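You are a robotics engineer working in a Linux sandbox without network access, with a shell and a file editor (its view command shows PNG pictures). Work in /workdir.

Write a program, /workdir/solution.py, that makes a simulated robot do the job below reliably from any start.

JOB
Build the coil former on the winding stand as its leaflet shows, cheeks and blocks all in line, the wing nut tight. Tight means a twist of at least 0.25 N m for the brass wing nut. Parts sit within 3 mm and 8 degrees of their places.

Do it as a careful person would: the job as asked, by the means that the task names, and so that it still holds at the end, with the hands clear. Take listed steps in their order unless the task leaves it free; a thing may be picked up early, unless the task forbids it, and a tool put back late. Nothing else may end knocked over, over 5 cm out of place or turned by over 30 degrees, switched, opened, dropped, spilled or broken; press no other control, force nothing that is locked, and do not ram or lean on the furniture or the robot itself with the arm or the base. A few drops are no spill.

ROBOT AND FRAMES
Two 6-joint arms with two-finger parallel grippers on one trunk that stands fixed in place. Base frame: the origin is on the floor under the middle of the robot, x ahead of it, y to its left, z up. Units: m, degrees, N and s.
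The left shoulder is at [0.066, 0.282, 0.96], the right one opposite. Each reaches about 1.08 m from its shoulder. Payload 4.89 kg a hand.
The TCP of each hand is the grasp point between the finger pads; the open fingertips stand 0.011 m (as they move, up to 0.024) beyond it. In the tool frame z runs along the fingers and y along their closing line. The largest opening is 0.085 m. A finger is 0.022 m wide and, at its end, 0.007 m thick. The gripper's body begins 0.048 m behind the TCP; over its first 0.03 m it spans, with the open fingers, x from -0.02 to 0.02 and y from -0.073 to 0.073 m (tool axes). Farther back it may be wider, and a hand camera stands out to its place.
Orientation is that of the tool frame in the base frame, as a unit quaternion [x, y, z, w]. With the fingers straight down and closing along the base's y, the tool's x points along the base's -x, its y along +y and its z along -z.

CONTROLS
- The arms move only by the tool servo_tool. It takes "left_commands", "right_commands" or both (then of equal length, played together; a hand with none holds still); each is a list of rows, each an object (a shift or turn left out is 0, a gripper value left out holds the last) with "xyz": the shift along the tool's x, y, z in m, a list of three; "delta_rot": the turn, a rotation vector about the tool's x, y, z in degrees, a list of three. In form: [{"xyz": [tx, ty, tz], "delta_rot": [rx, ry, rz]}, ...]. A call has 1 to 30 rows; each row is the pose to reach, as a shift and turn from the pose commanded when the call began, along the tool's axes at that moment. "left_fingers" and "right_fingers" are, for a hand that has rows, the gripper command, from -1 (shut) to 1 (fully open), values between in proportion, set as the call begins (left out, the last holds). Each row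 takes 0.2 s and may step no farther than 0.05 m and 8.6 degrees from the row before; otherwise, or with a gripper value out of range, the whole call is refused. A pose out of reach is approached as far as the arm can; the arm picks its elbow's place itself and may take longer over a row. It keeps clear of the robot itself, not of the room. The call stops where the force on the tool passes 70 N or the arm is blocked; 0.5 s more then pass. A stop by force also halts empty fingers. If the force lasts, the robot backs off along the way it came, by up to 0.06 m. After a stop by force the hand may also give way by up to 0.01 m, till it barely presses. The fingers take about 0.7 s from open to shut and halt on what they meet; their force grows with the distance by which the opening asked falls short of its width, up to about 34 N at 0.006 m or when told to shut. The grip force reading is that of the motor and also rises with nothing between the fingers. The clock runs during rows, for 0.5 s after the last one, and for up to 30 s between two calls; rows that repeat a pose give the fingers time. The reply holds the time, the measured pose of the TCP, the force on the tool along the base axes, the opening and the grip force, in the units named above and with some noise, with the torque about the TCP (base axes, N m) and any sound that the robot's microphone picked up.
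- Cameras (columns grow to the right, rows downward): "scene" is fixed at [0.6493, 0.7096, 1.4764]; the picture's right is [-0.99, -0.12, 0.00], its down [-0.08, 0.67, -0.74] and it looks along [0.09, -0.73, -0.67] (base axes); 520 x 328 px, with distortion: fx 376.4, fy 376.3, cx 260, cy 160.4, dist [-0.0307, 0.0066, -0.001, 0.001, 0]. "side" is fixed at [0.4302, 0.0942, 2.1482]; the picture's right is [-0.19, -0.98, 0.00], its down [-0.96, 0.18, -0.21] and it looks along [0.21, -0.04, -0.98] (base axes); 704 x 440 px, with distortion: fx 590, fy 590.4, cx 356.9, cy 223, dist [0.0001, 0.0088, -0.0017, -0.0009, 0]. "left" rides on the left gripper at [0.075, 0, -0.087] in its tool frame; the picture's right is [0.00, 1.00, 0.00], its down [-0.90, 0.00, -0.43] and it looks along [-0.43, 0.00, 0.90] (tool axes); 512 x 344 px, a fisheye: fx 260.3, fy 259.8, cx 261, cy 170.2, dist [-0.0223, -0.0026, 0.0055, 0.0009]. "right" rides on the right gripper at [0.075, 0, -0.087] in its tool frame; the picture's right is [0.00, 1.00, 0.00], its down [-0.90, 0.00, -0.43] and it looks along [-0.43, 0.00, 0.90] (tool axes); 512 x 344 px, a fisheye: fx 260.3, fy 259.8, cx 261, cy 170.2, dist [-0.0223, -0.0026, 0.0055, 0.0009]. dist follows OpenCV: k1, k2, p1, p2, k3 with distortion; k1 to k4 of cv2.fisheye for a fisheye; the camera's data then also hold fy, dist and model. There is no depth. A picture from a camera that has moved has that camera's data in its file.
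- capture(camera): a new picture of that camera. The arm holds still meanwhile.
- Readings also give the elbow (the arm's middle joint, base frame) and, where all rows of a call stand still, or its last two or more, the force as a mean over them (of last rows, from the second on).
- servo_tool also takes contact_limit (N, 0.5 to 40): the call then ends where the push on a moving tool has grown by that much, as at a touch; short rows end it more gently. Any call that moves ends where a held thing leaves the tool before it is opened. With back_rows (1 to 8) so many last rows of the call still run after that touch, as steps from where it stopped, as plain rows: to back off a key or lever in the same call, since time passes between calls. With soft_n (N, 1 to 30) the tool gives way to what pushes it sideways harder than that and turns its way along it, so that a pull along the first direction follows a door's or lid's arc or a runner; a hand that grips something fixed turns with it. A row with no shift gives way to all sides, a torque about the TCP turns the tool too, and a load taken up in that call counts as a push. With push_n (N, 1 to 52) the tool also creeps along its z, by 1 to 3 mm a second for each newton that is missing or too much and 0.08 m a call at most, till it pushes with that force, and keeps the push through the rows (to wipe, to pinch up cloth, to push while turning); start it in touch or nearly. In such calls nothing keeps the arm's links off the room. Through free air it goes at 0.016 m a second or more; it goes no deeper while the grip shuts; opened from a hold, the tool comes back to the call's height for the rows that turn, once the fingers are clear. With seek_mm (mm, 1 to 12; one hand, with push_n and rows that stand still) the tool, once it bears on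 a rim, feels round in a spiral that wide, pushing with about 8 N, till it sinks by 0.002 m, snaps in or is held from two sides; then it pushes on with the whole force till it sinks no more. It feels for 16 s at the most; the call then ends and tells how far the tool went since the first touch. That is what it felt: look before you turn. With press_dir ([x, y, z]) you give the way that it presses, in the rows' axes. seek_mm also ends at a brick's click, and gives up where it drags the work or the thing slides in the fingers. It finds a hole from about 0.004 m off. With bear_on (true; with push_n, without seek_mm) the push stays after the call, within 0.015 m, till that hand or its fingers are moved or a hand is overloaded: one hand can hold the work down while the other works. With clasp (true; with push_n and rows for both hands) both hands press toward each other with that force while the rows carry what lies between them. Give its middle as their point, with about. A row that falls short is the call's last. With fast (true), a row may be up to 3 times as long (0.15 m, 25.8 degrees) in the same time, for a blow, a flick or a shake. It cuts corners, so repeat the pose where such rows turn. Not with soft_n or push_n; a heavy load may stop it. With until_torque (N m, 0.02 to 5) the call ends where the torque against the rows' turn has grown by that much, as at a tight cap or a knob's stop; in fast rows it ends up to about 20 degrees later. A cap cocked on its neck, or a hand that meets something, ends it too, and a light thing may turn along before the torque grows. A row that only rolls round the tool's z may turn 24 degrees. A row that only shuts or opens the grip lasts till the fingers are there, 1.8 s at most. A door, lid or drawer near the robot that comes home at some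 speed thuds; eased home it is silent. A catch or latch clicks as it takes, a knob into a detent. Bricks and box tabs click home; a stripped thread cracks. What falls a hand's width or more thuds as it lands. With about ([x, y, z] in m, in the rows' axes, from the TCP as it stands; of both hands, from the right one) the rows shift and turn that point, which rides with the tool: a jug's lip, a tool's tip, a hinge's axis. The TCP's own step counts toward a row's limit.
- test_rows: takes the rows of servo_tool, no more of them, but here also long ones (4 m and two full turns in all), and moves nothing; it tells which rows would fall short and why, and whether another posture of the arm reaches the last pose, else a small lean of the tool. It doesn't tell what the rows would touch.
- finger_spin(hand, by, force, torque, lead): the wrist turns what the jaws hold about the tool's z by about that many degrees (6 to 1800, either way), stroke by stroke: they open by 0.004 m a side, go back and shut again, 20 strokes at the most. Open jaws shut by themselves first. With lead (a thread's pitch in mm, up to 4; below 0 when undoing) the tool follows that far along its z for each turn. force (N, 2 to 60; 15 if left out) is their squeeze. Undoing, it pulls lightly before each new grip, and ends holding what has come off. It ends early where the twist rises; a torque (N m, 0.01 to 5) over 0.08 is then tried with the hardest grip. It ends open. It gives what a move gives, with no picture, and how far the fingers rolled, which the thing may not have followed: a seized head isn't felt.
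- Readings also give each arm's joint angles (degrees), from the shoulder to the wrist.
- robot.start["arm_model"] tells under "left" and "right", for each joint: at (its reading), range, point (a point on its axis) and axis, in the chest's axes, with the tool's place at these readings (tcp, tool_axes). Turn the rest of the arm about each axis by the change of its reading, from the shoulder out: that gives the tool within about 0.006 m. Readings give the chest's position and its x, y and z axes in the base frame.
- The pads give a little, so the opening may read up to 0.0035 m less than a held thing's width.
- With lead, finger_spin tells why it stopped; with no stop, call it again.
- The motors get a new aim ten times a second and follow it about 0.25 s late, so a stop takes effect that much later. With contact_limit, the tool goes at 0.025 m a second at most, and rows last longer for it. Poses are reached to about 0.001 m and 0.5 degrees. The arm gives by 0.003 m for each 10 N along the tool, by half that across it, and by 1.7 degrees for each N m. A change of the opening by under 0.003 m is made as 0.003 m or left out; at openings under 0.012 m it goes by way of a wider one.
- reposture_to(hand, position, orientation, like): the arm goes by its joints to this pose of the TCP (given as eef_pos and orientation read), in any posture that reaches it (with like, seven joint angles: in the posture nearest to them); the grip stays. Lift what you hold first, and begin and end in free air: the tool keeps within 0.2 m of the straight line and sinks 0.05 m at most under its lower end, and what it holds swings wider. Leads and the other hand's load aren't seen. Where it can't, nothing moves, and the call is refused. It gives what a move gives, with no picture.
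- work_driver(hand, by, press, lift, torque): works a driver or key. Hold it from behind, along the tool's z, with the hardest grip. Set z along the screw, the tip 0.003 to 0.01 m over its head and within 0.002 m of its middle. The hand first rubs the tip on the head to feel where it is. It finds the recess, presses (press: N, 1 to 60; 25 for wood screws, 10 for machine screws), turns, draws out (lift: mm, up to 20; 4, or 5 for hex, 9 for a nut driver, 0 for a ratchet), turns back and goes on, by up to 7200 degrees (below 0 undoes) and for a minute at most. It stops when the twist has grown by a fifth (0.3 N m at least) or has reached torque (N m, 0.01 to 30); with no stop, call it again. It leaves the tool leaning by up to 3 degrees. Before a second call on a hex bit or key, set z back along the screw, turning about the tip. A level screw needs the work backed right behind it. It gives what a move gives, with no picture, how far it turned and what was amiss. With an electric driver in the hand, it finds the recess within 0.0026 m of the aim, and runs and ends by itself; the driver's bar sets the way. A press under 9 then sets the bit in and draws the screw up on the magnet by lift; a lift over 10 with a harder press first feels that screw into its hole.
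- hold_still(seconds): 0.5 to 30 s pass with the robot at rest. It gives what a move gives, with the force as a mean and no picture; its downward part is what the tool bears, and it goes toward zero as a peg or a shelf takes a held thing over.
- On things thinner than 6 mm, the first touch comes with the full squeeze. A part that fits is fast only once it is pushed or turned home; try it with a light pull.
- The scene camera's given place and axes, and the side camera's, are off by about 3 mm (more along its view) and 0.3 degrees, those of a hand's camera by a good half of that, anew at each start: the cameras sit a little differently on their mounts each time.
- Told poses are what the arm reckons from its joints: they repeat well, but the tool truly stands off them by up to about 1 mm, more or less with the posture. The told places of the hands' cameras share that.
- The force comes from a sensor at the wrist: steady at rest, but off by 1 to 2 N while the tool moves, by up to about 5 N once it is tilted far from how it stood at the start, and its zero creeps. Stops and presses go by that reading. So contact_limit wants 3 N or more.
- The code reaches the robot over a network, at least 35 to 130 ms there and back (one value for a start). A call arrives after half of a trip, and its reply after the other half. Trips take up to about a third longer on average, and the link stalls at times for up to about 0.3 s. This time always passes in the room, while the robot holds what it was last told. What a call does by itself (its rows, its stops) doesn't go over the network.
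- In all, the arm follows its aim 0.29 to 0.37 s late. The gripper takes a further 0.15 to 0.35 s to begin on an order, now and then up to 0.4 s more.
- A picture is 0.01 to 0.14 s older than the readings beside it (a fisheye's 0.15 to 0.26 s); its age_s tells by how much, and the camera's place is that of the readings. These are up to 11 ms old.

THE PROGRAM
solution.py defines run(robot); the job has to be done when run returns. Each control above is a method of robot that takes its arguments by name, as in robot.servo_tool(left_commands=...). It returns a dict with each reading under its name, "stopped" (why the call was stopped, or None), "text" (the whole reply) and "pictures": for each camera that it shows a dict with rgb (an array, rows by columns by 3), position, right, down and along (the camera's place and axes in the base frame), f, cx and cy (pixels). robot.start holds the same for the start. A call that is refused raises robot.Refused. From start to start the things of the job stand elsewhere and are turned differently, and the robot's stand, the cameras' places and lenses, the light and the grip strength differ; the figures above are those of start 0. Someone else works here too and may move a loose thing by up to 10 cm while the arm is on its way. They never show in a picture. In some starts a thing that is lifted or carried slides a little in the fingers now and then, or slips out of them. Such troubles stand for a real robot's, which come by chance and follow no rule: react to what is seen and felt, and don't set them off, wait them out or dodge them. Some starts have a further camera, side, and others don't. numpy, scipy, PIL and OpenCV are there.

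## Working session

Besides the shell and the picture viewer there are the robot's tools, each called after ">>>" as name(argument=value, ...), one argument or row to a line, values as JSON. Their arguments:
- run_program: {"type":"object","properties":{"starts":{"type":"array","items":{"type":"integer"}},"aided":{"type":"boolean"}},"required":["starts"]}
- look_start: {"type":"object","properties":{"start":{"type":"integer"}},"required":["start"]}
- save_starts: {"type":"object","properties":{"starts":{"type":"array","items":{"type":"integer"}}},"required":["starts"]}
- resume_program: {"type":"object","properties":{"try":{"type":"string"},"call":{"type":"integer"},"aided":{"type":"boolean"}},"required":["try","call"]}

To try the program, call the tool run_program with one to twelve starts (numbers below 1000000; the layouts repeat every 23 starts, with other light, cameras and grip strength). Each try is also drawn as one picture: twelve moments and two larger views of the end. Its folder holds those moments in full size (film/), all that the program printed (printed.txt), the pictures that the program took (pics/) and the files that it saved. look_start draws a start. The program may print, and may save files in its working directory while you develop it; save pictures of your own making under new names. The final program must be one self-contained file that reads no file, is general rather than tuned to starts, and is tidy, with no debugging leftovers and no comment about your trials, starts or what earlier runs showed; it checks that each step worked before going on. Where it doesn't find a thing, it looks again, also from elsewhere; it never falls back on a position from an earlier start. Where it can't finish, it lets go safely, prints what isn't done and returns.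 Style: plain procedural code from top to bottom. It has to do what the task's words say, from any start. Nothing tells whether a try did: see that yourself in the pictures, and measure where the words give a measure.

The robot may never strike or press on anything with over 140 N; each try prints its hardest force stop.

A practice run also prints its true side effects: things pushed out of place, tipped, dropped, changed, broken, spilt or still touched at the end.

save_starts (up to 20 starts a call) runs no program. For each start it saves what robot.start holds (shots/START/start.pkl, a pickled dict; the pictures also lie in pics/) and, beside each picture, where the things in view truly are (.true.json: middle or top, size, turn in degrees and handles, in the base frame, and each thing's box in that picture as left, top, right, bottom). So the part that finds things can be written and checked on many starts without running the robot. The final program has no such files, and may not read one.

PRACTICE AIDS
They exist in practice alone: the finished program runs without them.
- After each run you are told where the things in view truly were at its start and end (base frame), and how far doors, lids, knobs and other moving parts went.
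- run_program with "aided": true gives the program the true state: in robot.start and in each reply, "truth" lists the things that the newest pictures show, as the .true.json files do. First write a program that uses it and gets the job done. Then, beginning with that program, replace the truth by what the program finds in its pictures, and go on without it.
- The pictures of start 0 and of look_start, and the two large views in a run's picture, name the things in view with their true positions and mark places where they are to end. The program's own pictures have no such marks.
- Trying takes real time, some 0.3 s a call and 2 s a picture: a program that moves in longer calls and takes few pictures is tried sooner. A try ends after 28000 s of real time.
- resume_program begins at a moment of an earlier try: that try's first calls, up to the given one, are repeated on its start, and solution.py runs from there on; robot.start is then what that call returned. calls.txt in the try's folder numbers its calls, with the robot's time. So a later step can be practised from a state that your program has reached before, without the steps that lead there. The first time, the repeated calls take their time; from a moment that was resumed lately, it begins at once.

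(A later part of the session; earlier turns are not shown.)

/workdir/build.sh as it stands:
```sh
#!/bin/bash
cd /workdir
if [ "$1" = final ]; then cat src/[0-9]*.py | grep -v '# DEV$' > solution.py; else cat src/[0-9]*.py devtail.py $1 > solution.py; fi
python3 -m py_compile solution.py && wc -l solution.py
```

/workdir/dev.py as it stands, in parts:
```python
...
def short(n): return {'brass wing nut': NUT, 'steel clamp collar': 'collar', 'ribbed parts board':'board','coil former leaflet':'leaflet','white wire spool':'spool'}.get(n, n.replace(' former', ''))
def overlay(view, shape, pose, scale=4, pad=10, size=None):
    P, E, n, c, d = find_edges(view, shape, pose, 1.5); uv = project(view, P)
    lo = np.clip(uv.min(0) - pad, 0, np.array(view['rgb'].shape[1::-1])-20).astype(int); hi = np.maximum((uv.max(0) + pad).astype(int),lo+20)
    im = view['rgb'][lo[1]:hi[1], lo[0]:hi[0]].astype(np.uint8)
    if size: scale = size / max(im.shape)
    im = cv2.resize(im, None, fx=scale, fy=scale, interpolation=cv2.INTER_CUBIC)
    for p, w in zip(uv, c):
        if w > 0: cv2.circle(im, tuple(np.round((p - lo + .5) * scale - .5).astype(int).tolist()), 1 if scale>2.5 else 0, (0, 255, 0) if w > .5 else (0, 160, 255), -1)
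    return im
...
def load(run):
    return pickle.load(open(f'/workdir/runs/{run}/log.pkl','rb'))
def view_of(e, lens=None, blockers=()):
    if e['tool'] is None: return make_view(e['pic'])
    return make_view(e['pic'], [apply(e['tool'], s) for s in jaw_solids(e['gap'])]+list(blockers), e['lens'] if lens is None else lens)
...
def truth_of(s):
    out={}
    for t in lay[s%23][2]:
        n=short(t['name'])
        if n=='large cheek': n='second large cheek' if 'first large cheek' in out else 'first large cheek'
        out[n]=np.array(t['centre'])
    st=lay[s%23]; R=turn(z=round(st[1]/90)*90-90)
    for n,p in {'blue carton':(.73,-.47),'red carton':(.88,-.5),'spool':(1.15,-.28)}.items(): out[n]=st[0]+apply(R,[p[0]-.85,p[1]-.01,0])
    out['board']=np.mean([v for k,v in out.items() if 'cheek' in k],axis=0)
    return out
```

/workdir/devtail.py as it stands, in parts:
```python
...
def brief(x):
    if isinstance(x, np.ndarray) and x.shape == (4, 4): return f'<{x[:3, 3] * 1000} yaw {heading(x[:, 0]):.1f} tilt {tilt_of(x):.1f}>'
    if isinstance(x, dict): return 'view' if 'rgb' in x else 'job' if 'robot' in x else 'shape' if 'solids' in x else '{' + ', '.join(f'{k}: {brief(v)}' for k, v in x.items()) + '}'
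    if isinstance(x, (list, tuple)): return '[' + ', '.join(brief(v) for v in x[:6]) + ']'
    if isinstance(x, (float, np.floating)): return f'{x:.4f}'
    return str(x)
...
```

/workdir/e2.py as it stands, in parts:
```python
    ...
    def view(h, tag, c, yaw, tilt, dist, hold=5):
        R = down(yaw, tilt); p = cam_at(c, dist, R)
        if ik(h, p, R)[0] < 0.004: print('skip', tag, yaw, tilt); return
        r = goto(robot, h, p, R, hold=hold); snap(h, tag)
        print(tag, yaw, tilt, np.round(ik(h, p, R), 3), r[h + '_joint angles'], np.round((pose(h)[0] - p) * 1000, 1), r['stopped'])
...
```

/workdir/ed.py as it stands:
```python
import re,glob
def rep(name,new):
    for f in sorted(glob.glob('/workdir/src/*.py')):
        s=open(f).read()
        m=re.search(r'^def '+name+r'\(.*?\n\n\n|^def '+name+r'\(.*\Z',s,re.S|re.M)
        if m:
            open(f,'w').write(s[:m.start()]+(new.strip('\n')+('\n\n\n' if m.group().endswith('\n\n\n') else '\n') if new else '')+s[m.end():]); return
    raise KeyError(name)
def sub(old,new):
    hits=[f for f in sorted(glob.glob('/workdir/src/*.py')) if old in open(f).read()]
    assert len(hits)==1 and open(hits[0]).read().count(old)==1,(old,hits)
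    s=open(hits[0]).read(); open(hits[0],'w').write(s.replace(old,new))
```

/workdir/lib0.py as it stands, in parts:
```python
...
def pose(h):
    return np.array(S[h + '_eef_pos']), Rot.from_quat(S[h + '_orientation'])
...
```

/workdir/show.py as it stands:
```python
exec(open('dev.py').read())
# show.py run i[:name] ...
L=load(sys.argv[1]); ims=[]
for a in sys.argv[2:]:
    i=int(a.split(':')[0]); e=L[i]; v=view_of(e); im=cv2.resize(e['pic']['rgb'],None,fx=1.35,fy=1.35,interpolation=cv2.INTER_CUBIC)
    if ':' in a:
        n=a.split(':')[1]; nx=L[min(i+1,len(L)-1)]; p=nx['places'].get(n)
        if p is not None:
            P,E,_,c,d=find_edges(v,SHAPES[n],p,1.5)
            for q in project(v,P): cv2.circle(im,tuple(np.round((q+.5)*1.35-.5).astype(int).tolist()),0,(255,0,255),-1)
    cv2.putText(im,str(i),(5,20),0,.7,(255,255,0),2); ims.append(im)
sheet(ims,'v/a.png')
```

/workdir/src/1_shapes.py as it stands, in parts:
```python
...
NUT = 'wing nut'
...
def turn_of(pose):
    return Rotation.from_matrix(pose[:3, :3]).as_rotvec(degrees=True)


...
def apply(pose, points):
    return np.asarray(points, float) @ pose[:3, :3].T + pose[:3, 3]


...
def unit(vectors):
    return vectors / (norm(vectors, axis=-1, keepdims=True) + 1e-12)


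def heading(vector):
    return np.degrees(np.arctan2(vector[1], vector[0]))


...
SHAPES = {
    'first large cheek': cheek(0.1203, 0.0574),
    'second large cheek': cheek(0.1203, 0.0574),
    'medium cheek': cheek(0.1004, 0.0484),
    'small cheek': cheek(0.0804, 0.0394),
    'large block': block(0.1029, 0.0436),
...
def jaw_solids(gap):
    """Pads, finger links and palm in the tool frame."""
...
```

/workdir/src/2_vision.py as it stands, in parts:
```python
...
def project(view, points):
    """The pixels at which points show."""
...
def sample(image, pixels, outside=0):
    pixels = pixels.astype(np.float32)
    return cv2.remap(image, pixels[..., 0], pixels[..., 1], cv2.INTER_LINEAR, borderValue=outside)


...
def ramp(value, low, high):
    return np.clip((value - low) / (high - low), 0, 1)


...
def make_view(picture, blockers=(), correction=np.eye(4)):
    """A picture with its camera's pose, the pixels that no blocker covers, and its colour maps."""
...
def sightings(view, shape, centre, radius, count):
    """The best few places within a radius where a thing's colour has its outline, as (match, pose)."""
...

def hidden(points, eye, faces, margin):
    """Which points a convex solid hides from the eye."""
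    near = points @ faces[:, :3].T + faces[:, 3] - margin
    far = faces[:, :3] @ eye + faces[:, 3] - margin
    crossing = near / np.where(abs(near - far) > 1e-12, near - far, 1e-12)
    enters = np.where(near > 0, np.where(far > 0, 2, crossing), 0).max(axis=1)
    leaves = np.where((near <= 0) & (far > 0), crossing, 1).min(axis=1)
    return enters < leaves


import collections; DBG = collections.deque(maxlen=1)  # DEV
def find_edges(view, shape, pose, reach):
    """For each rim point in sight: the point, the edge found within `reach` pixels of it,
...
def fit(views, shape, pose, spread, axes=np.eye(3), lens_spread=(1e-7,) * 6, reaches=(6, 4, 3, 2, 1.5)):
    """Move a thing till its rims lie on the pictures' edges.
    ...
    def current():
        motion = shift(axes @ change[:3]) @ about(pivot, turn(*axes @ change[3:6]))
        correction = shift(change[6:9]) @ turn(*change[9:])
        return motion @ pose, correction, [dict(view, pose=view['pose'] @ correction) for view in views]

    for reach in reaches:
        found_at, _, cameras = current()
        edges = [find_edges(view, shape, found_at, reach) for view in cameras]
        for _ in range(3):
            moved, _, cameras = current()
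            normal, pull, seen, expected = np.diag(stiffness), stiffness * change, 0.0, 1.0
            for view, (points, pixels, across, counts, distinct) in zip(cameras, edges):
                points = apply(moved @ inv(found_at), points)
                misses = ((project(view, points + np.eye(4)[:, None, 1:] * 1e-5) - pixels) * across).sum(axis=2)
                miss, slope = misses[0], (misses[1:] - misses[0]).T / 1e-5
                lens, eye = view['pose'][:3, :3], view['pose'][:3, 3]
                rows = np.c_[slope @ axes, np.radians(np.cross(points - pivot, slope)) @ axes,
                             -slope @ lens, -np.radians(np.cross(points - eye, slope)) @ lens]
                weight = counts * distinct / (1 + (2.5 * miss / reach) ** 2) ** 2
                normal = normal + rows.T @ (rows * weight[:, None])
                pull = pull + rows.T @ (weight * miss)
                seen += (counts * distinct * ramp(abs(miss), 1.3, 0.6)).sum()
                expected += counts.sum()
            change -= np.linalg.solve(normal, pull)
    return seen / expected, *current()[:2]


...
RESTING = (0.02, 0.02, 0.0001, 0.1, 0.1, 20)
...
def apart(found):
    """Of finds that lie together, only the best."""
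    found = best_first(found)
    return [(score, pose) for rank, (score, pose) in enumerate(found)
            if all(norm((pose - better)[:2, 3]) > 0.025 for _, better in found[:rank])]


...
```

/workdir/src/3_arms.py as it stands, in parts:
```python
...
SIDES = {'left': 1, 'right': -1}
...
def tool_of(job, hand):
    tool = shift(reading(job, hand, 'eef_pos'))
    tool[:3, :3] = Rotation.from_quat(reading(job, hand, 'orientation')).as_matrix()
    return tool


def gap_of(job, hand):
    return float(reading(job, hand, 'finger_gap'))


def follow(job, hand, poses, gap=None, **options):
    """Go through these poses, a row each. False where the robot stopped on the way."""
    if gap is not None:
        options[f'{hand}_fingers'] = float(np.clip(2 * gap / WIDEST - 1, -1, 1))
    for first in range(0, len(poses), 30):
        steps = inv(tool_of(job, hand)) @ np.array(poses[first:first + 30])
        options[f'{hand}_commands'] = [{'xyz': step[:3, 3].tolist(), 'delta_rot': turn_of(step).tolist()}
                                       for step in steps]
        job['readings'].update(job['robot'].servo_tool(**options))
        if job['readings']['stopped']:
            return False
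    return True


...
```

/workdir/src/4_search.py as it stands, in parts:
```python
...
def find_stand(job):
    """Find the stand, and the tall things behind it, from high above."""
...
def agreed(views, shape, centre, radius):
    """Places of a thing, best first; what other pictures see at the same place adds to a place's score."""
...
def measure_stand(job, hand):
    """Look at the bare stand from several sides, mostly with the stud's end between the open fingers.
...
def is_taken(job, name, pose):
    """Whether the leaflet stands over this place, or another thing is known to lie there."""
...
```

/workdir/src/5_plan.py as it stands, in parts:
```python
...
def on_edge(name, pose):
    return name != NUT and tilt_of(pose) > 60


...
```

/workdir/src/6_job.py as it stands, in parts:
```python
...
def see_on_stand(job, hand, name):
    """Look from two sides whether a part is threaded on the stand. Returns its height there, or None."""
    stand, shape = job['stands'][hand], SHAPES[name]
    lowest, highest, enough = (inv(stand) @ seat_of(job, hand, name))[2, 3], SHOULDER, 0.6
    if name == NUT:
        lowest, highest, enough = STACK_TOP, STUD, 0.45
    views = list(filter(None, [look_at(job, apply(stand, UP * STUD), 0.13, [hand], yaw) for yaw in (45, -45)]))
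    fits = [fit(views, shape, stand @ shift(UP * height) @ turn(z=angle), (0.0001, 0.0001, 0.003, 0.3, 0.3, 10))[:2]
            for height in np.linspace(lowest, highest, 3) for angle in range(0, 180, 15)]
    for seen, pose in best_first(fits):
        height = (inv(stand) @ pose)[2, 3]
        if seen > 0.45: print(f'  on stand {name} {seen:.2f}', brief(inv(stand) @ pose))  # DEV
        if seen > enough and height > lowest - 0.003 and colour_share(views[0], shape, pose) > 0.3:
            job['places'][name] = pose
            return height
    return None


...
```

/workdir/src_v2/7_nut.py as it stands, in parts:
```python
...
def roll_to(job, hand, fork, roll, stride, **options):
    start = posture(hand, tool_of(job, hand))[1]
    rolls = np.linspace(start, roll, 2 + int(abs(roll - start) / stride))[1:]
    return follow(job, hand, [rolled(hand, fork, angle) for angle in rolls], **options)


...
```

View /workdir/v/a.png

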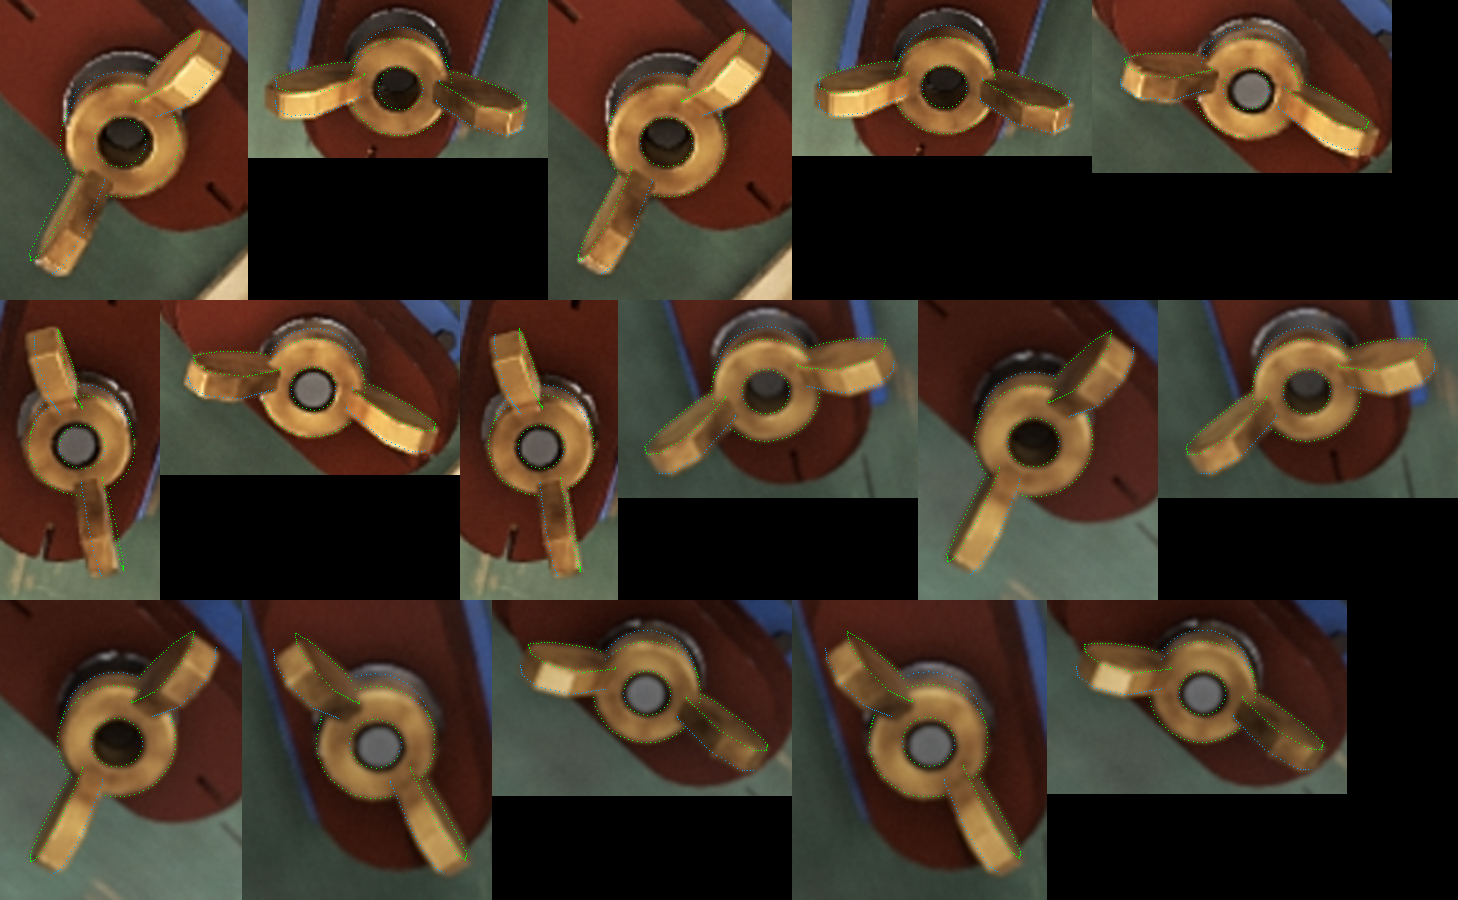

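```bash
cd /workdir && cat > x1.py <<'E'

_look1 = look
def look(job, camera):
    a = _look1(job, camera)
    if camera not in SIDES or 'stand' not in job['places']: return a
    out = []
    for wait in (0.3, 0.6):
        time.sleep(wait); b = _look1(job, camera); out.append(b)
    ps = [fit([v], SHAPES['stand'], job['places']['stand'], (0.02, 0.02, 0.01, 0.02, 0.02, 20), reaches=(16, 12, 8, 6, 4, 3, 2, 2, 1.5))[1] for v in [a] + out]
    print(camera, 'stand seen: first', ((ps[0] - ps[2])[:3, 3] * 1000).round(2).tolist(), 'second', ((ps[1] - ps[2])[:3, 3] * 1000).round(2).tolist(), 'told', ((a['pose'] - b['pose'])[:3, 3] * 1000).round(2).tolist())
    return b
def build(job):
    find_stand(job)
    for hand in SIDES:
        measure_stand(job, hand)
        print(brief(job['stands'][hand]), job['lenses'][hand][:3, 3] * 1000, turn_of(job['lenses'][hand]).round(2).tolist())
E
./build.sh x1.py
```

```text
1450 solution.py
```

>>> run_program(
  starts=[2313,2301],
  aided=true,
)

```text
start 2313: the program ran to its end; ended at 73 s after 58 calls; force stops 0; side effects: none; picture: runs/019_start2313/film.png
truly, at the start (base frame, m): large former cheek middle [0.851, 0.322, 0.75], turned 5.0 degrees; large former block middle [0.741, 0.037, 0.736], turned 108.0 degrees; large former cheek middle [0.706, 0.192, 0.75], turned 7.0 degrees; medium former block middle [0.689, -0.188, 0.736], turned -75.0 degrees; medium former cheek middle [0.692, 0.302, 0.75], turned 9.0 degrees; small former block middle [0.775, -0.215, 0.736], turned -38.0 degrees; small former cheek middle [0.864, 0.213, 0.75], turned 11.0 degrees; steel clamp collar middle [0.723, -0.354, 0.735], turned -75.0 degrees; brass wing nut middle [0.879, -0.211, 0.742], turned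 -32.0 degrees; ribbed parts board middle [0.778, 0.257, 0.739], turned -83.0 degrees
truly, at the end (base frame, m): large former cheek middle [0.851, 0.322, 0.75], turned 5.0 degrees; large former block middle [0.741, 0.037, 0.736], turned 108.0 degrees; large former cheek middle [0.706, 0.192, 0.75], turned 7.0 degrees; medium former block middle [0.689, -0.188, 0.736], turned -75.0 degrees; medium former cheek middle [0.692, 0.302, 0.75], turned 9.0 degrees; small former block middle [0.775, -0.215, 0.736], turned -38.0 degrees; small former cheek middle [0.864, 0.213, 0.75], turned 11.0 degrees; steel clamp collar middle [0.723, -0.354, 0.735], turned -75.0 degrees; brass wing nut middle [0.879, -0.211, 0.742], turned -32.0 degrees
left stand seen: first [0.18, -1.2, 0.31] second [0.08, 0.15, -0.46] told [0.4, -0.4, 0.2]
left stand seen: first [-0.53, -0.1, -1.3] second [0.2, 0.06, 0.18] told [0.0, -0.1, -0.2]
left stand seen: first [0.06, -0.3, 0.13] second [0.08, -0.05, -0.11] told [0.0, -0.1, 0.1]
left stand seen: first [0.66, -0.1, 0.08] second [0.01, 0.0, -0.03] told [0.1, 0.0, -0.1]
left stand seen: first [-0.17, -1.19, -0.18] second [-0.01, -0.2, -0.15] told [0.0, 0.2, 0.1]
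left stand seen: first [-0.33, 0.1, -0.05] second [0.09, 0.03, -0.01] told [-0.1, -0.3, 0.0]
<[851.9  59.9 730.5] yaw 90.1 tilt 0.0> [ 1.  -1.7  2.5] [-0.29, 0.08, 0.21]
right stand seen: first [-0.1, 0.69, -0.93] second [0.01, -0.23, -0.19] told [0.3, 1.0, -0.5]
right stand seen: first [0.47, -0.28, 0.59] second [-0.01, -0.28, 0.24] told [0.3, 0.1, 0.0]
right stand seen: first [-0.07, -0.83, 0.42] second [0.08, -0.08, 0.1] told [-0.1, 0.1, 0.0]
right stand seen: first [0.02, -0.44, -0.26] second [-0.07, -0.01, -0.08] told [0.0, 0.1, 0.2]
right stand seen: first [-0.99, 0.09, 0.47] second [0.04, -0.04, 0.15] told [0.1, 0.3, -0.3]
right stand seen: first [-0.15, -0.04, 0.17] second [-0.0, 0.03, 0.15] told [0.0, 0.0, 0.2]
<[850.8  59.6 730.4] yaw 90.0 tilt 0.0> [-2.   1.3  0.4] [-0.09, 0.04, 0.14]
The coil former is built and its wing nut is tight.
calls 58 looks 40 real 63 cpu 4

start 2301: the program ran to its end; ended at 72 s after 58 calls; force stops 0; side effects: none; picture: runs/019_start2301/film.png
truly, at the start (base frame, m): large former cheek middle [0.876, 0.254, 0.75], turned -22.0 degrees; large former block middle [0.831, -0.135, 0.736], turned -91.0 degrees; large former cheek middle [0.688, 0.207, 0.75], turned -20.0 degrees; medium former block middle [0.942, -0.164, 0.736], turned -5.0 degrees; medium former cheek middle [0.726, 0.31, 0.75], turned -18.0 degrees; small former block middle [0.765, -0.039, 0.736], turned 158.0 degrees; small former cheek middle [0.838, 0.151, 0.75], turned -16.0 degrees; steel clamp collar middle [0.745, -0.216, 0.735], turned 77.0 degrees; brass wing nut middle [0.891, -0.323, 0.742], turned 48.0 degrees; ribbed parts board middle [0.782, 0.23, 0.739], turned -110.0 degrees
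truly, at the end (base frame, m): large former cheek middle [0.876, 0.254, 0.75], turned -22.0 degrees; large former block middle [0.831, -0.135, 0.736], turned -91.0 degrees; large former cheek middle [0.688, 0.207, 0.75], turned -20.0 degrees; medium former block middle [0.942, -0.164, 0.736], turned -5.0 degrees; medium former cheek middle [0.726, 0.31, 0.75], turned -18.0 degrees; small former block middle [0.765, -0.039, 0.736], turned 158.0 degrees; small former cheek middle [0.838, 0.151, 0.75], turned -16.0 degrees; steel clamp collar middle [0.745, -0.216, 0.735], turned 77.0 degrees; brass wing nut middle [0.891, -0.323, 0.742], turned 48.0 degrees
left stand seen: first [-0.01, -0.92, -0.78] second [-0.14, 0.12, 0.12] told [0.1, -0.3, -0.3]
left stand seen: first [0.09, -0.5, -1.18] second [0.01, 0.13, 0.02] told [0.0, 0.0, 0.1]
left stand seen: first [0.06, 0.01, -0.11] second [0.04, 0.05, -0.1] told [0.0, 0.0, 0.0]
left stand seen: first [0.16, 0.33, -0.23] second [-0.02, 0.13, 0.01] told [0.1, -0.1, -0.1]
left stand seen: first [-1.11, 0.6, -0.79] second [0.06, -0.08, -0.55] told [-0.1, 0.1, 0.4]
left stand seen: first [0.0, -0.08, -0.17] second [0.01, -0.06, -0.09] told [0.0, -0.1, 0.0]
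<[850.8  10.  730.5] yaw 90.0 tilt 0.0> [ 1.8 -0.9  5.4] [-0.4, 0.11, 0.22]
right stand seen: first [0.18, 0.08, -0.64] second [0.07, -0.06, -0.02] told [0.2, 0.2, -0.1]
right stand seen: first [0.11, 0.13, 0.47] second [0.05, -0.11, 0.03] told [-0.1, -0.1, 0.1]
right stand seen: first [0.05, 0.48, -0.42] second [0.0, 0.12, -0.13] told [0.0, 0.0, 0.2]
right stand seen: first [0.4, -0.24, -0.19] second [0.13, 0.03, -0.09] told [0.1, 0.0, 0.0]
right stand seen: first [0.05, -0.11, 0.09] second [0.07, 0.02, -0.05] told [0.0, 0.0, -0.2]
right stand seen: first [-0.08, -0.01, 0.05] second [-0.09, 0.13, -0.03] told [0.0, -0.3, -0.1]
<[850.9   9.6 730.7] yaw 90.1 tilt 0.0> [-1.2  0.9  4.3] [-0.21, 0.02, -0.15]
The coil former is built and its wing nut is tight.
calls 58 looks 40 real 63 cpu 4
```

```bash
cd /workdir && cat > e1.py <<'E'
from ed import *
sub('''import collections; DBG = collections.deque(maxlen=1)  # DEV
''','')
rep('find_edges','''
def outline_of(view, shape, pose):
    """A thing's edge points in sight, the way along each edge in the picture, and how much each point counts:
    for a fit, and as evidence. As evidence each of its four sides, and its hole, weighs the same however short."""
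    eye = apply(inv(pose), view['pose'][:3, 3])
    sight = unit(eye - shape['point'])
    end_shows = (sight * shape['to_other']).sum(axis=1) < 0
    side_shows = (sight * shape['outward']).sum(axis=1) > 0
    shows = np.where(shape['seam'], end_shows == side_shows, end_shows | side_shows & ~shape['hole'])
    for number, faces in enumerate(shape['faces']):
        others = shows & (shape['solid'] != number)
        shows[others] = ~hidden((shape['point'] + sight * 0.002)[others], eye, faces, 0.0005)
    points = apply(pose, shape['point'][shows])
    pixels = project(view, points)
    along, to_other = (project(view, points + shape[key][shows] @ pose[:3, :3].T * scale) - pixels
                       for key, scale in (('tangent', 1e-4), ('to_other', 1)))
    across = unit(along)[:, ::-1] * [1, -1]
    depth = abs((to_other * across).sum(axis=1))
    counts = np.select([shape['seam'], end_shows], [0.6, 1.0], 0.3)[shows]
    counts *= np.where(side_shows[shows] & (depth > 0.5) & (depth < 3.5), 0.2, 1) * in_sight(view, points)

    outward = across.T * np.sign(((pixels - pixels.mean(axis=0)) * across).sum(axis=1))
    lengthwise = heading(project(view, points[0] + pose[:3, 0] * 1e-4) - pixels[0])
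    side = np.round((heading(outward) - lengthwise) / 90).astype(int) % 4
    side = np.where(shape['hole'][shows], 4 + side % 2, side)
    return points, unit(along), counts, counts / (np.bincount(side, counts)[side] + 1)


def find_edges(view, shape, pose, reach):
    """For each point of an outline: the point, the edge found within `reach` pixels of it, the way across that
    edge, how distinct the edge is, and how much the point counts for a fit and as evidence."""
    points, along, counts, worth = outline_of(view, shape, pose)
    pixels, across = project(view, points), along[:, ::-1] * [1, -1]
    steps = np.arange(-reach - 1.5, reach + 1.6, 0.5)
    line = pixels[:, None] + across[:, None] * steps[:, None]
    profile = np.mean([sample(view['rgb'], line + along[:, None] * side) for side in (-1.5, -0.5, 0.5, 1.5)], axis=0)
    slope = 2 * norm(ndimage.gaussian_filter1d(profile, 1.2, axis=1, order=1, mode='nearest'), axis=2)
    before, middle, after = slope[:, :-2], slope[:, 1:-1], slope[:, 2:]
    peaks = middle * ((middle >= before) & (middle > after) & (abs(steps[1:-1]) <= reach))
    at = np.arange(len(points)), (peaks * np.exp(-(steps[1:-1] / reach) ** 2)).argmax(axis=1)
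    fine = (before[at] - after[at]) / np.minimum(before[at] - 2 * middle[at] + after[at], -1e-6)
    offset = steps[at[1] + 1] + np.clip(fine, -1, 1) / 4
    distinct = ramp(peaks[at] / (profile.mean(axis=(1, 2)) + 30), 0.02, 0.08)
    return points, pixels + across * offset[:, None], across, distinct, counts, worth
''')
sub('''lengthwise = heading(project(view, points[0] + pose[:3, 0] * 1e-4) - pixels[0])''','''lengthwise = heading(project(view, apply(pose, [0.01, 0, 0])) - project(view, pose[:3, 3]))''')
sub('''def hidden(points''','''def in_sight(view, points):
    return sample(view['clear'].view(np.uint8), project(view, points)[None])[0] > 0


def hidden(points''')
sub("stiffness * change, 0.0, 1.0","stiffness * change, 0.0, 0.0")
sub("(points, pixels, across, counts, distinct) in zip","(points, pixels, across, distinct, counts, worth) in zip")
sub('''                seen += (counts * distinct * ramp(abs(miss), 1.3, 0.6)).sum()
                expected += counts.sum()''','''                seen += (worth * distinct * ramp(abs(miss), 1.3, 0.6)).sum()
                expected += worth.sum()''')
sub("return seen / expected, *current()[:2]","return seen / max(expected, 3.5), *current()[:2]")
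rep('look','''
def look(job, camera):
    """A new picture. It is older than its readings, so the arm first gets time to settle."""
    job['readings'].update(job['robot'].hold_still(seconds=0.5))
    picture = job['robot'].capture(camera=camera)['pictures'][camera]
    if camera not in SIDES:
        return make_view(picture)
    jaws = [apply(tool_of(job, camera), solid) for solid in jaw_solids(gap_of(job, camera))]
    return make_view(picture, jaws, job['lenses'][camera])
''')
sub('''    for first in range(0, len(poses), 30):
''','''    for first in range(0, len(poses) - (len(poses) > 1), 29):
''')
sub("2 + int(abs(roll - start) / stride))[1:]","2 + int(abs(roll - start) / stride))")
sub("(0.0001, 0.0001, 0.003, 0.3, 0.3, 10)","(0.001, 0.001, 0.003, 0.3, 0.3, 10)")
E
python3 e1.py; sed -i 's/P, E, n, c, d = find_edges/P, E, n, d, c, _ = find_edges/' dev.py; sed -i 's/P,E,_,c,d=find_edges/P,*_=find_edges/' show.py
cat > t_survey.py <<'E'
exec(open('dev.py').read())
if os.environ.get('X'): exec(open(os.environ['X']).read())
res=[]
for run in sys.argv[1:]:
    run=os.path.basename(run); L=load(run); tr=truth_of(int(run.split('start')[1]))
    S=[e for e in L if 'survey' in e['who']][:3]
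    vs=[view_of(e) for e in S]; st=S[-1]['places']['stand']; line=''; t=time.time()
    job={'places':{k:S[-1]['places'][k] for k in ('stand','leaflet')},'mounted':[]}
    if 'unobstructed' in globals(): vs=[unobstructed(job,v) for v in vs]
    for n in SHAPES:
        if n in('second large cheek','stand','leaflet','spool'): continue
        T=[tr[k] for k in tr if k==n or 'large cheek' in n and 'large cheek' in k]
        c=agreed(vs,SHAPES[n],st[:3,3],.58)
        ok=[min(norm((p[:3,3]-q)[:2]) for q in T)<.025 for s,p in c]
        free=[s for (s,p),o in zip(c,ok) if not o and not is_taken(job,n,p) and min(norm((p[:3,3]-q)[:2]) for k,q in tr.items() if k!='board')>.025]
        line+=f" {''.join(w[0] for w in n.split())}:"+('+'.join(f'{s:.2f}'+'e'*int(on_edge(n,p)) for (s,p),o in zip(c,ok) if o) or '----')+'/'+f"{max([s for (s,p),o in zip(c,ok) if not o]+[0]):.2f}/{max(free+[0]):.2f}".replace('0.','.')
    print(f'{run:14}',line,round(time.time()-t),flush=True)
E
cat > both.sh <<'E'
#!/bin/bash
# both.sh script runs... : split over two cores
export OMP_NUM_THREADS=1 OPENBLAS_NUM_THREADS=1
s=$1; shift; n=$(( ($# + 1) / 2 ))
python3 $s "${@:1:$n}" > /tmp/o1.txt 2>&1 & python3 $s "${@:$((n+1))}" > /tmp/o2.txt 2>&1; wait; cat /tmp/o1.txt /tmp/o2.txt
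E
chmod +x both.sh; ./both.sh t_survey.py runs/01[568]_*
```

```text
015_start15     flc:1.70+1.60/.81/.00 mc:1.63/.98/.00 sc:1.60/.65/.65 lb:1.47/.88/.40 mb:1.05/.58/.58 sb:0.89/.58/.53 c:1.54/.83/.83 wn:1.01/.50/.50 b:1.60/.20/.20 bc:1.44/.94/.94 rc:1.01/.76/.76 19
015_start17     flc:1.63+1.60/.78/.00 mc:1.43/.58/.00 sc:1.35/.45/.45 lb:1.63/.83/.61 mb:1.28/.90/.54 sb:1.13/.62/.62 c:1.54/.59/.59 wn:1.33/.40/.40 b:1.45/.02/.02 bc:1.44/1.03/1.03 rc:1.07/.58/.58 19
015_start20     flc:1.29+1.24/.56/.26 mc:0.87/.86/.37 sc:1.47/.56/.51 lb:1.66/.67/.40 mb:1.42/.42/.42 sb:0.72/.64/.47 c:1.37/.59/.28 wn:1.11/.57/.57 b:1.07/.22/.22 bc:----/.92/.92 rc:----/.76/.76 18
015_start3      flc:1.13+0.85/.53/.18 mc:1.16/.76/.18 sc:1.46/.50/.47 lb:1.41/.71/.33 mb:1.09/.71/.39 sb:1.15/.39/.39 c:1.10/.54/.41 wn:0.88/.37/.37 b:1.26/.26/.26 bc:----/.91/.91 rc:----/.71/.71 19
015_start4      flc:1.66+1.56/.60/.00 mc:1.42/.61/.00 sc:1.35/.54/.22 lb:1.64/.83/.37 mb:1.42/.83/.14 sb:1.47/.46/.21 c:1.10e/.66/.66 wn:1.08/.42/.42 b:1.50/.16/.16 bc:1.47/.94/.94 rc:0.66/.56/.56 18
015_start6      flc:1.61+1.58/.91/.00 mc:1.66/.78/.00 sc:1.52/.43/.31 lb:1.39/.64/.63 mb:1.36/.81/.81 sb:1.18/.77/.77 c:1.60/.64/.64 wn:0.91/.51/.51 b:1.25/.15/.15 bc:1.46/.92/.92 rc:1.21/.57/.57 18
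016_start1      flc:1.68+1.61/.77/.00 mc:1.43/.83/.00 sc:1.62/.42/.32 lb:1.69/.79/.38 mb:1.33/.80/.36 sb:1.39/.46/.46 c:1.64/.74/.74 wn:1.23/.41/.41 b:1.52/.16/.16 bc:1.48/.95/.95 rc:0.69/.56/.43 19
016_start2      flc:1.65+1.55/.87/.00 mc:1.42/.91/.00 sc:1.57/.43/.43 lb:1.59+0.19e/.92/.60 mb:1.06/.90/.58 sb:0.91/.67/.67 c:1.48/.74/.74 wn:1.00/.57/.57 b:1.57/.14/.14 bc:1.41/.93/.93 rc:0.96/.62/.62 18
016_start5      flc:1.69+1.64/.86/.00 mc:1.71/.73/.00 sc:1.42/.41/.41 lb:1.36/.82/.52 mb:1.61/.88/.52 sb:1.20/.52/.52 c:1.51/.74/.74 wn:0.93+0.37/.43/.43 b:1.49/.15/.15 bc:1.47/.94/.94 rc:0.66/.50/.49 20
016_start7      flc:1.61+1.60/.96/.00 mc:1.66/.68/.00 sc:1.48+0.85/.57/.23 lb:0.97/.77/.59 mb:1.26/.83/.83 sb:1.11/.72/.72 c:1.18/.70/.70 wn:1.01/.45/.45 b:1.58/.16/.16 bc:1.44/.95/.95 rc:1.09/.70/.52 19
016_start8      flc:1.67+1.63/.98/.00 mc:1.68/.83/.00 sc:1.56/.32/.32 lb:1.65/.64/.28 mb:1.66/.75/.28 sb:1.53/.44/.44 c:1.29e/.74/.74 wn:1.39/.41/.41 b:1.58/.13/.13 bc:1.47/.95/.95 rc:0.63/.77/.57 19
016_start9      flc:1.63+1.60/.68/.00 mc:1.43/.76/.00 sc:1.53/.43/.25 lb:1.63/.62/.32 mb:1.34/.74/.33 sb:1.39/.42/.21 c:1.67/.84/.84 wn:1.38/.56/.56 b:1.52/.24/.24 bc:1.48/1.00/1.00 rc:0.70/.76/.53 19
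018_start2301   flc:1.67+1.61/.78/.00 mc:1.46/.87/.00 sc:1.59/.48/.00 lb:1.63/.68/.36 mb:1.26/.91/.41 sb:1.14/.49/.49 c:1.48/.63/.63 wn:1.14/.44/.44 b:1.52/.18/.18 bc:1.44/1.01/1.01 rc:0.91/.58/.31 19
018_start2302   flc:1.67+1.60/.80/.00 mc:1.61/.91/.00 sc:1.58/.48/.47 lb:1.71/.90/.54 mb:1.20/.80/.57 sb:1.28/.48/.47 c:1.67/.78/.78 wn:1.06/.40/.40 b:1.53/.17/.17 bc:1.46/1.03/1.03 rc:0.69/.69/.69 19
018_start2304   flc:1.67+1.53/.79/.00 mc:1.42/.68/.61 sc:1.31/.64/.23 lb:1.67/.61/.54 mb:1.01/.77/.42 sb:1.12/.59/.59 c:1.43e/.70/.70 wn:1.06/.49/.49 b:1.49/.23/.23 bc:1.47/.84/.84 rc:1.26/.52/.35 18
018_start2305   flc:1.65+1.60/.99/.00 mc:1.69/.75/.00 sc:1.29/.54/.26 lb:1.34/.86/.31 mb:1.61/.76/.39 sb:1.31/.40/.28 c:1.52/.76/.76 wn:1.03/.44/.44 b:1.58/.11/.11 bc:1.47/.97/.97 rc:1.34/.49/.49 19
018_start2307   flc:1.59+1.56/.90/.00 mc:1.65/.72/.00 sc:1.51/.58/.33 lb:1.28/.87/.60 mb:1.21/.90/.82 sb:1.05/.76/.76 c:1.04/.78/.78 wn:1.00+0.19/.47/.47 b:1.59/.18/.12 bc:1.43/.95/.95 rc:0.83/.75/.57 18
018_start2308   flc:1.63+1.63/.98/.00 mc:1.67/.86/.00 sc:1.53/.43/.43 lb:1.44/.67/.65 mb:1.29/.86/.72 sb:1.16/.67/.67 c:1.18/.63/.63 wn:1.34/.47/.47 b:1.46/.17/.17 bc:1.43/.90/.90 rc:0.92/.62/.62 19
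018_start2309   flc:1.69+1.55/.78/.00 mc:1.45/.75/.28 sc:1.52/.39/.39 lb:1.20/.67/.24 mb:0.69/.73/.34 sb:0.94/.67/.67 c:1.44/.54/.54 wn:1.01/.48/.48 b:1.52/.29/.29 bc:1.42/.95/.95 rc:0.93/.77/.52 19
018_start2310   flc:1.61+1.54/1.00/.00 mc:1.64/.83/.00 sc:1.56/.52/.25 lb:1.55/.82/.48 mb:1.27/.73/.65 sb:1.02/.72/.72 c:1.60/.50/.50 wn:1.04/.43/.43 b:1.56/.25/.25 bc:1.44/.97/.97 rc:1.21/.53/.51 18
018_start2311   flc:1.66+1.55/.73/.00 mc:1.40/.99/.59 sc:1.53/.50/.48 lb:1.67/.90/.52 mb:1.73/.81/.45 sb:1.47/.49/.49 c:1.57/.76/.76 wn:0.48/.42/.42 b:1.55/.16/.16 bc:1.47/.97/.97 rc:1.37/.75/.75 19
018_start2312   flc:1.68+1.63/.77/.00 mc:1.45/.97/.00 sc:1.56/.52/.17 lb:1.60/.85/.48 mb:1.18/.86/.58 sb:1.19/.63/.63 c:1.62/.66/.66 wn:0.62/.45/.45 b:1.56/.26/.26 bc:1.47/.93/.93 rc:1.29/.78/.53 20
018_start2313   flc:1.64+1.56/.82/.00 mc:1.66/.98/.00 sc:1.53/.62/.15 lb:1.71/.75/.36 mb:1.49/.95/.40 sb:0.94/.49/.49 c:1.41/.70/.70 wn:1.41/.48/.48 b:1.53/.22/.22 bc:1.47/.97/.97 rc:1.37/.73/.29 19
018_start2314   flc:1.63+1.55/.84/.00 mc:1.65/.65/.31 sc:1.49/.35/.16 lb:1.54/.93/.62 mb:1.29/1.09/.39 sb:0.56/.75/.75 c:0.79e/.60/.60 wn:1.06+0.32/.43/.43 b:1.44/.31/.31 bc:1.43/1.04/1.04 rc:1.29/.80/.67 20
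```

```bash
cd /workdir && cat > t_sv2.py <<'E'
exec(open('dev.py').read())
if os.environ.get('X'): exec(open(os.environ['X']).read())
for run in sys.argv[1:]:
    run=os.path.basename(run); L=load(run); s=int(run.split('start')[1]); tr=truth_of(s)
    S=[e for e in L if 'survey' in e['who']][:3]
    vs=[view_of(e) for e in S]; st=S[-1]['places']['stand']; line=''
    for n in ('medium block','small block','collar',NUT):
        sh=SHAPES[n]; line+=' |'
        for v in vs:
            if not in_sight(v,tr[n][None])[0]: line+='       -'; continue
            r=[(fit([v],sh,g,RESTING)[0],m) for m,g in sightings(v,dict(sh,rests=sh['rests'][:1]),tr[n],.015,1)]
            rank=[k for k,(m,p) in enumerate(apart(sightings(v,sh,st[:3,3],.58,8))) if norm((p[:3,3]-tr[n])[:2])<.025]
            line+=(f' {r[0][0]*100:2.0f},{r[0][1]*100:2.0f}' if r else ' --,--')+(f'#{min(rank[0],9)}' if rank else '#x')
    print(f'{run:14}',line,flush=True)
E
./both.sh t_sv2.py runs/01[568]_*
```

```text
015_start15     | 100,47#0 97,56#0       - | 97,37#8 100,42#0 98,42#0 | 77,62#0 96,71#0 92,61#0 | 78,53#0 82,56#0 62,52#1
015_start17     | 100,55#1 98,38#9 98,65#1 | 98,47#0 98,50#0 100,50#0 | 71,60#0 95,71#0 89,65#0 | 80,60#0 91,64#0 83,63#0
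015_start20     |       - 98,65#0 97,71#0 |       -       - 99,54#0 |       - 93,65#0 96,69#0 |       - 74,59#0 94,62#0
015_start3      | 99,57#1 100,48#2       - | 96,53#0 98,53#0 99,37#0 | 95,65#0       -       - | 67,58#0 89,51#0       -
015_start4      | 97,73#0       - 97,67#1 | 97,63#0 92,66#0 99,58#0 | 87,43#4 79,52#1 75,43#1 | 90,61#0 77,61#0       -
015_start6      | 97,55#0 96,62#0 98,55#0 | 98,43#2 97,56#1 81,50#0 | 97,73#0 87,71#0 71,47#0 | 94,52#0 76,53#0       -
016_start1      | 99,68#0       - 99,59#1 | 99,59#0 92,59#0 99,59#0 | 98,70#0 96,68#0 66,54#0 | 72,73#0 82,64#0 73,56#1
016_start2      | 96,55#1 100,48#5 96,50#x | 95,44#0 99,40#0 99,41#5 | 82,66#0 90,69#0 60,56#0 | 58,54#0 79,54#0 47,47#1
016_start5      | 94,72#0 96,70#0 97,53#1 | 93,52#0 97,55#0 98,47#0 | 90,65#0 91,69#0 94,65#0 | 74,60#0 82,53#0 91,45#2
016_start7      | 96,51#2 100,54#0 98,55#1 | 99,44#0 95,53#2 96,44#1 | 93,60#0       - 96,59#0 | 79,58#0 76,65#0 56,53#1
016_start8      | 100,66#0 100,72#0 98,58#0 | 96,68#0 96,66#0 99,52#0 | 97,62#0       - 84,60#0 | 88,65#0 89,65#0 89,54#0
016_start9      | 91,52#1 99,73#0       - | 100,63#0 99,55#0 99,46#0 | 80,51#0 97,73#0 98,74#0 | 67,63#0 93,68#0 73,60#0
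018_start2301   | 95,62#0       - 99,53#2 | 95,44#0 97,51#0 99,52#0 | 96,67#0 74,64#0 74,54#0 | 61,65#0 77,67#0 64,58#2
018_start2302   | 97,61#1 99,64#4 98,56#x | 96,57#0 99,55#0 98,47#2 | 93,71#0 98,73#0 94,63#0 | 70,65#0 83,59#0 53,47#1
018_start2304   | 99,49#2       - 95,52#1 | 100,47#0 95,47#0 98,54#0 | 81,48#1 95,59#0 95,46#1 | 88,63#0 73,60#0       -
018_start2305   | 96,77#0 93,71#0 94,57#1 | 96,61#0 91,59#0 91,50#0 | 97,69#0 80,62#0 92,62#0 | 66,67#0 76,52#0 72,45#0
018_start2307   | 91,48#2 100,53#0 96,54#1 | 96,42#1 97,53#2 96,43#0 | 89,54#0       - 90,57#0 | 80,55#0 68,61#0 56,51#0
018_start2308   | 99,55#3 100,55#2 98,51#1 | 98,51#0 98,53#0 96,42#1 | 95,62#0       - 82,58#0 | 92,61#0 88,64#0 83,52#0
018_start2309   | 92,42#9 94,53#1       - | 100,41#0 96,42#0 94,45#0 | 65,52#0 95,71#0 70,69#0 | 65,52#0 73,57#0 45,52#1
018_start2310   | 98,48#1 100,53#0 98,59#0 | 95,45#0 96,49#0 97,41#1 | 89,66#0 93,70#0 94,67#0 | 90,56#0 59,53#0 67,45#2
018_start2311   | 99,69#0 100,78#0 97,72#0 | 96,58#0 97,65#0 99,53#0 | 97,71#0 96,58#0 87,48#0 | 72,48#0       - 75,49#4
018_start2312   | 99,59#0 97,46#1 97,48#2 | 100,54#0 94,49#0 95,44#1 | 89,66#0 96,70#0 90,68#0 | 75,58#0 61,48#4       -
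018_start2313   | 100,64#0 99,59#0 97,56#1 | 98,49#0 100,48#2 99,45#8 | 96,72#0 92,67#0       - | 92,66#0 90,64#0 64,58#0
018_start2314   | 97,53#0 95,56#0 96,56#0 | 96,45#0 98,45#6 97,44#8 |       - 82,29#3 98,48#1 | 68,56#0 85,57#0 76,55#0
```

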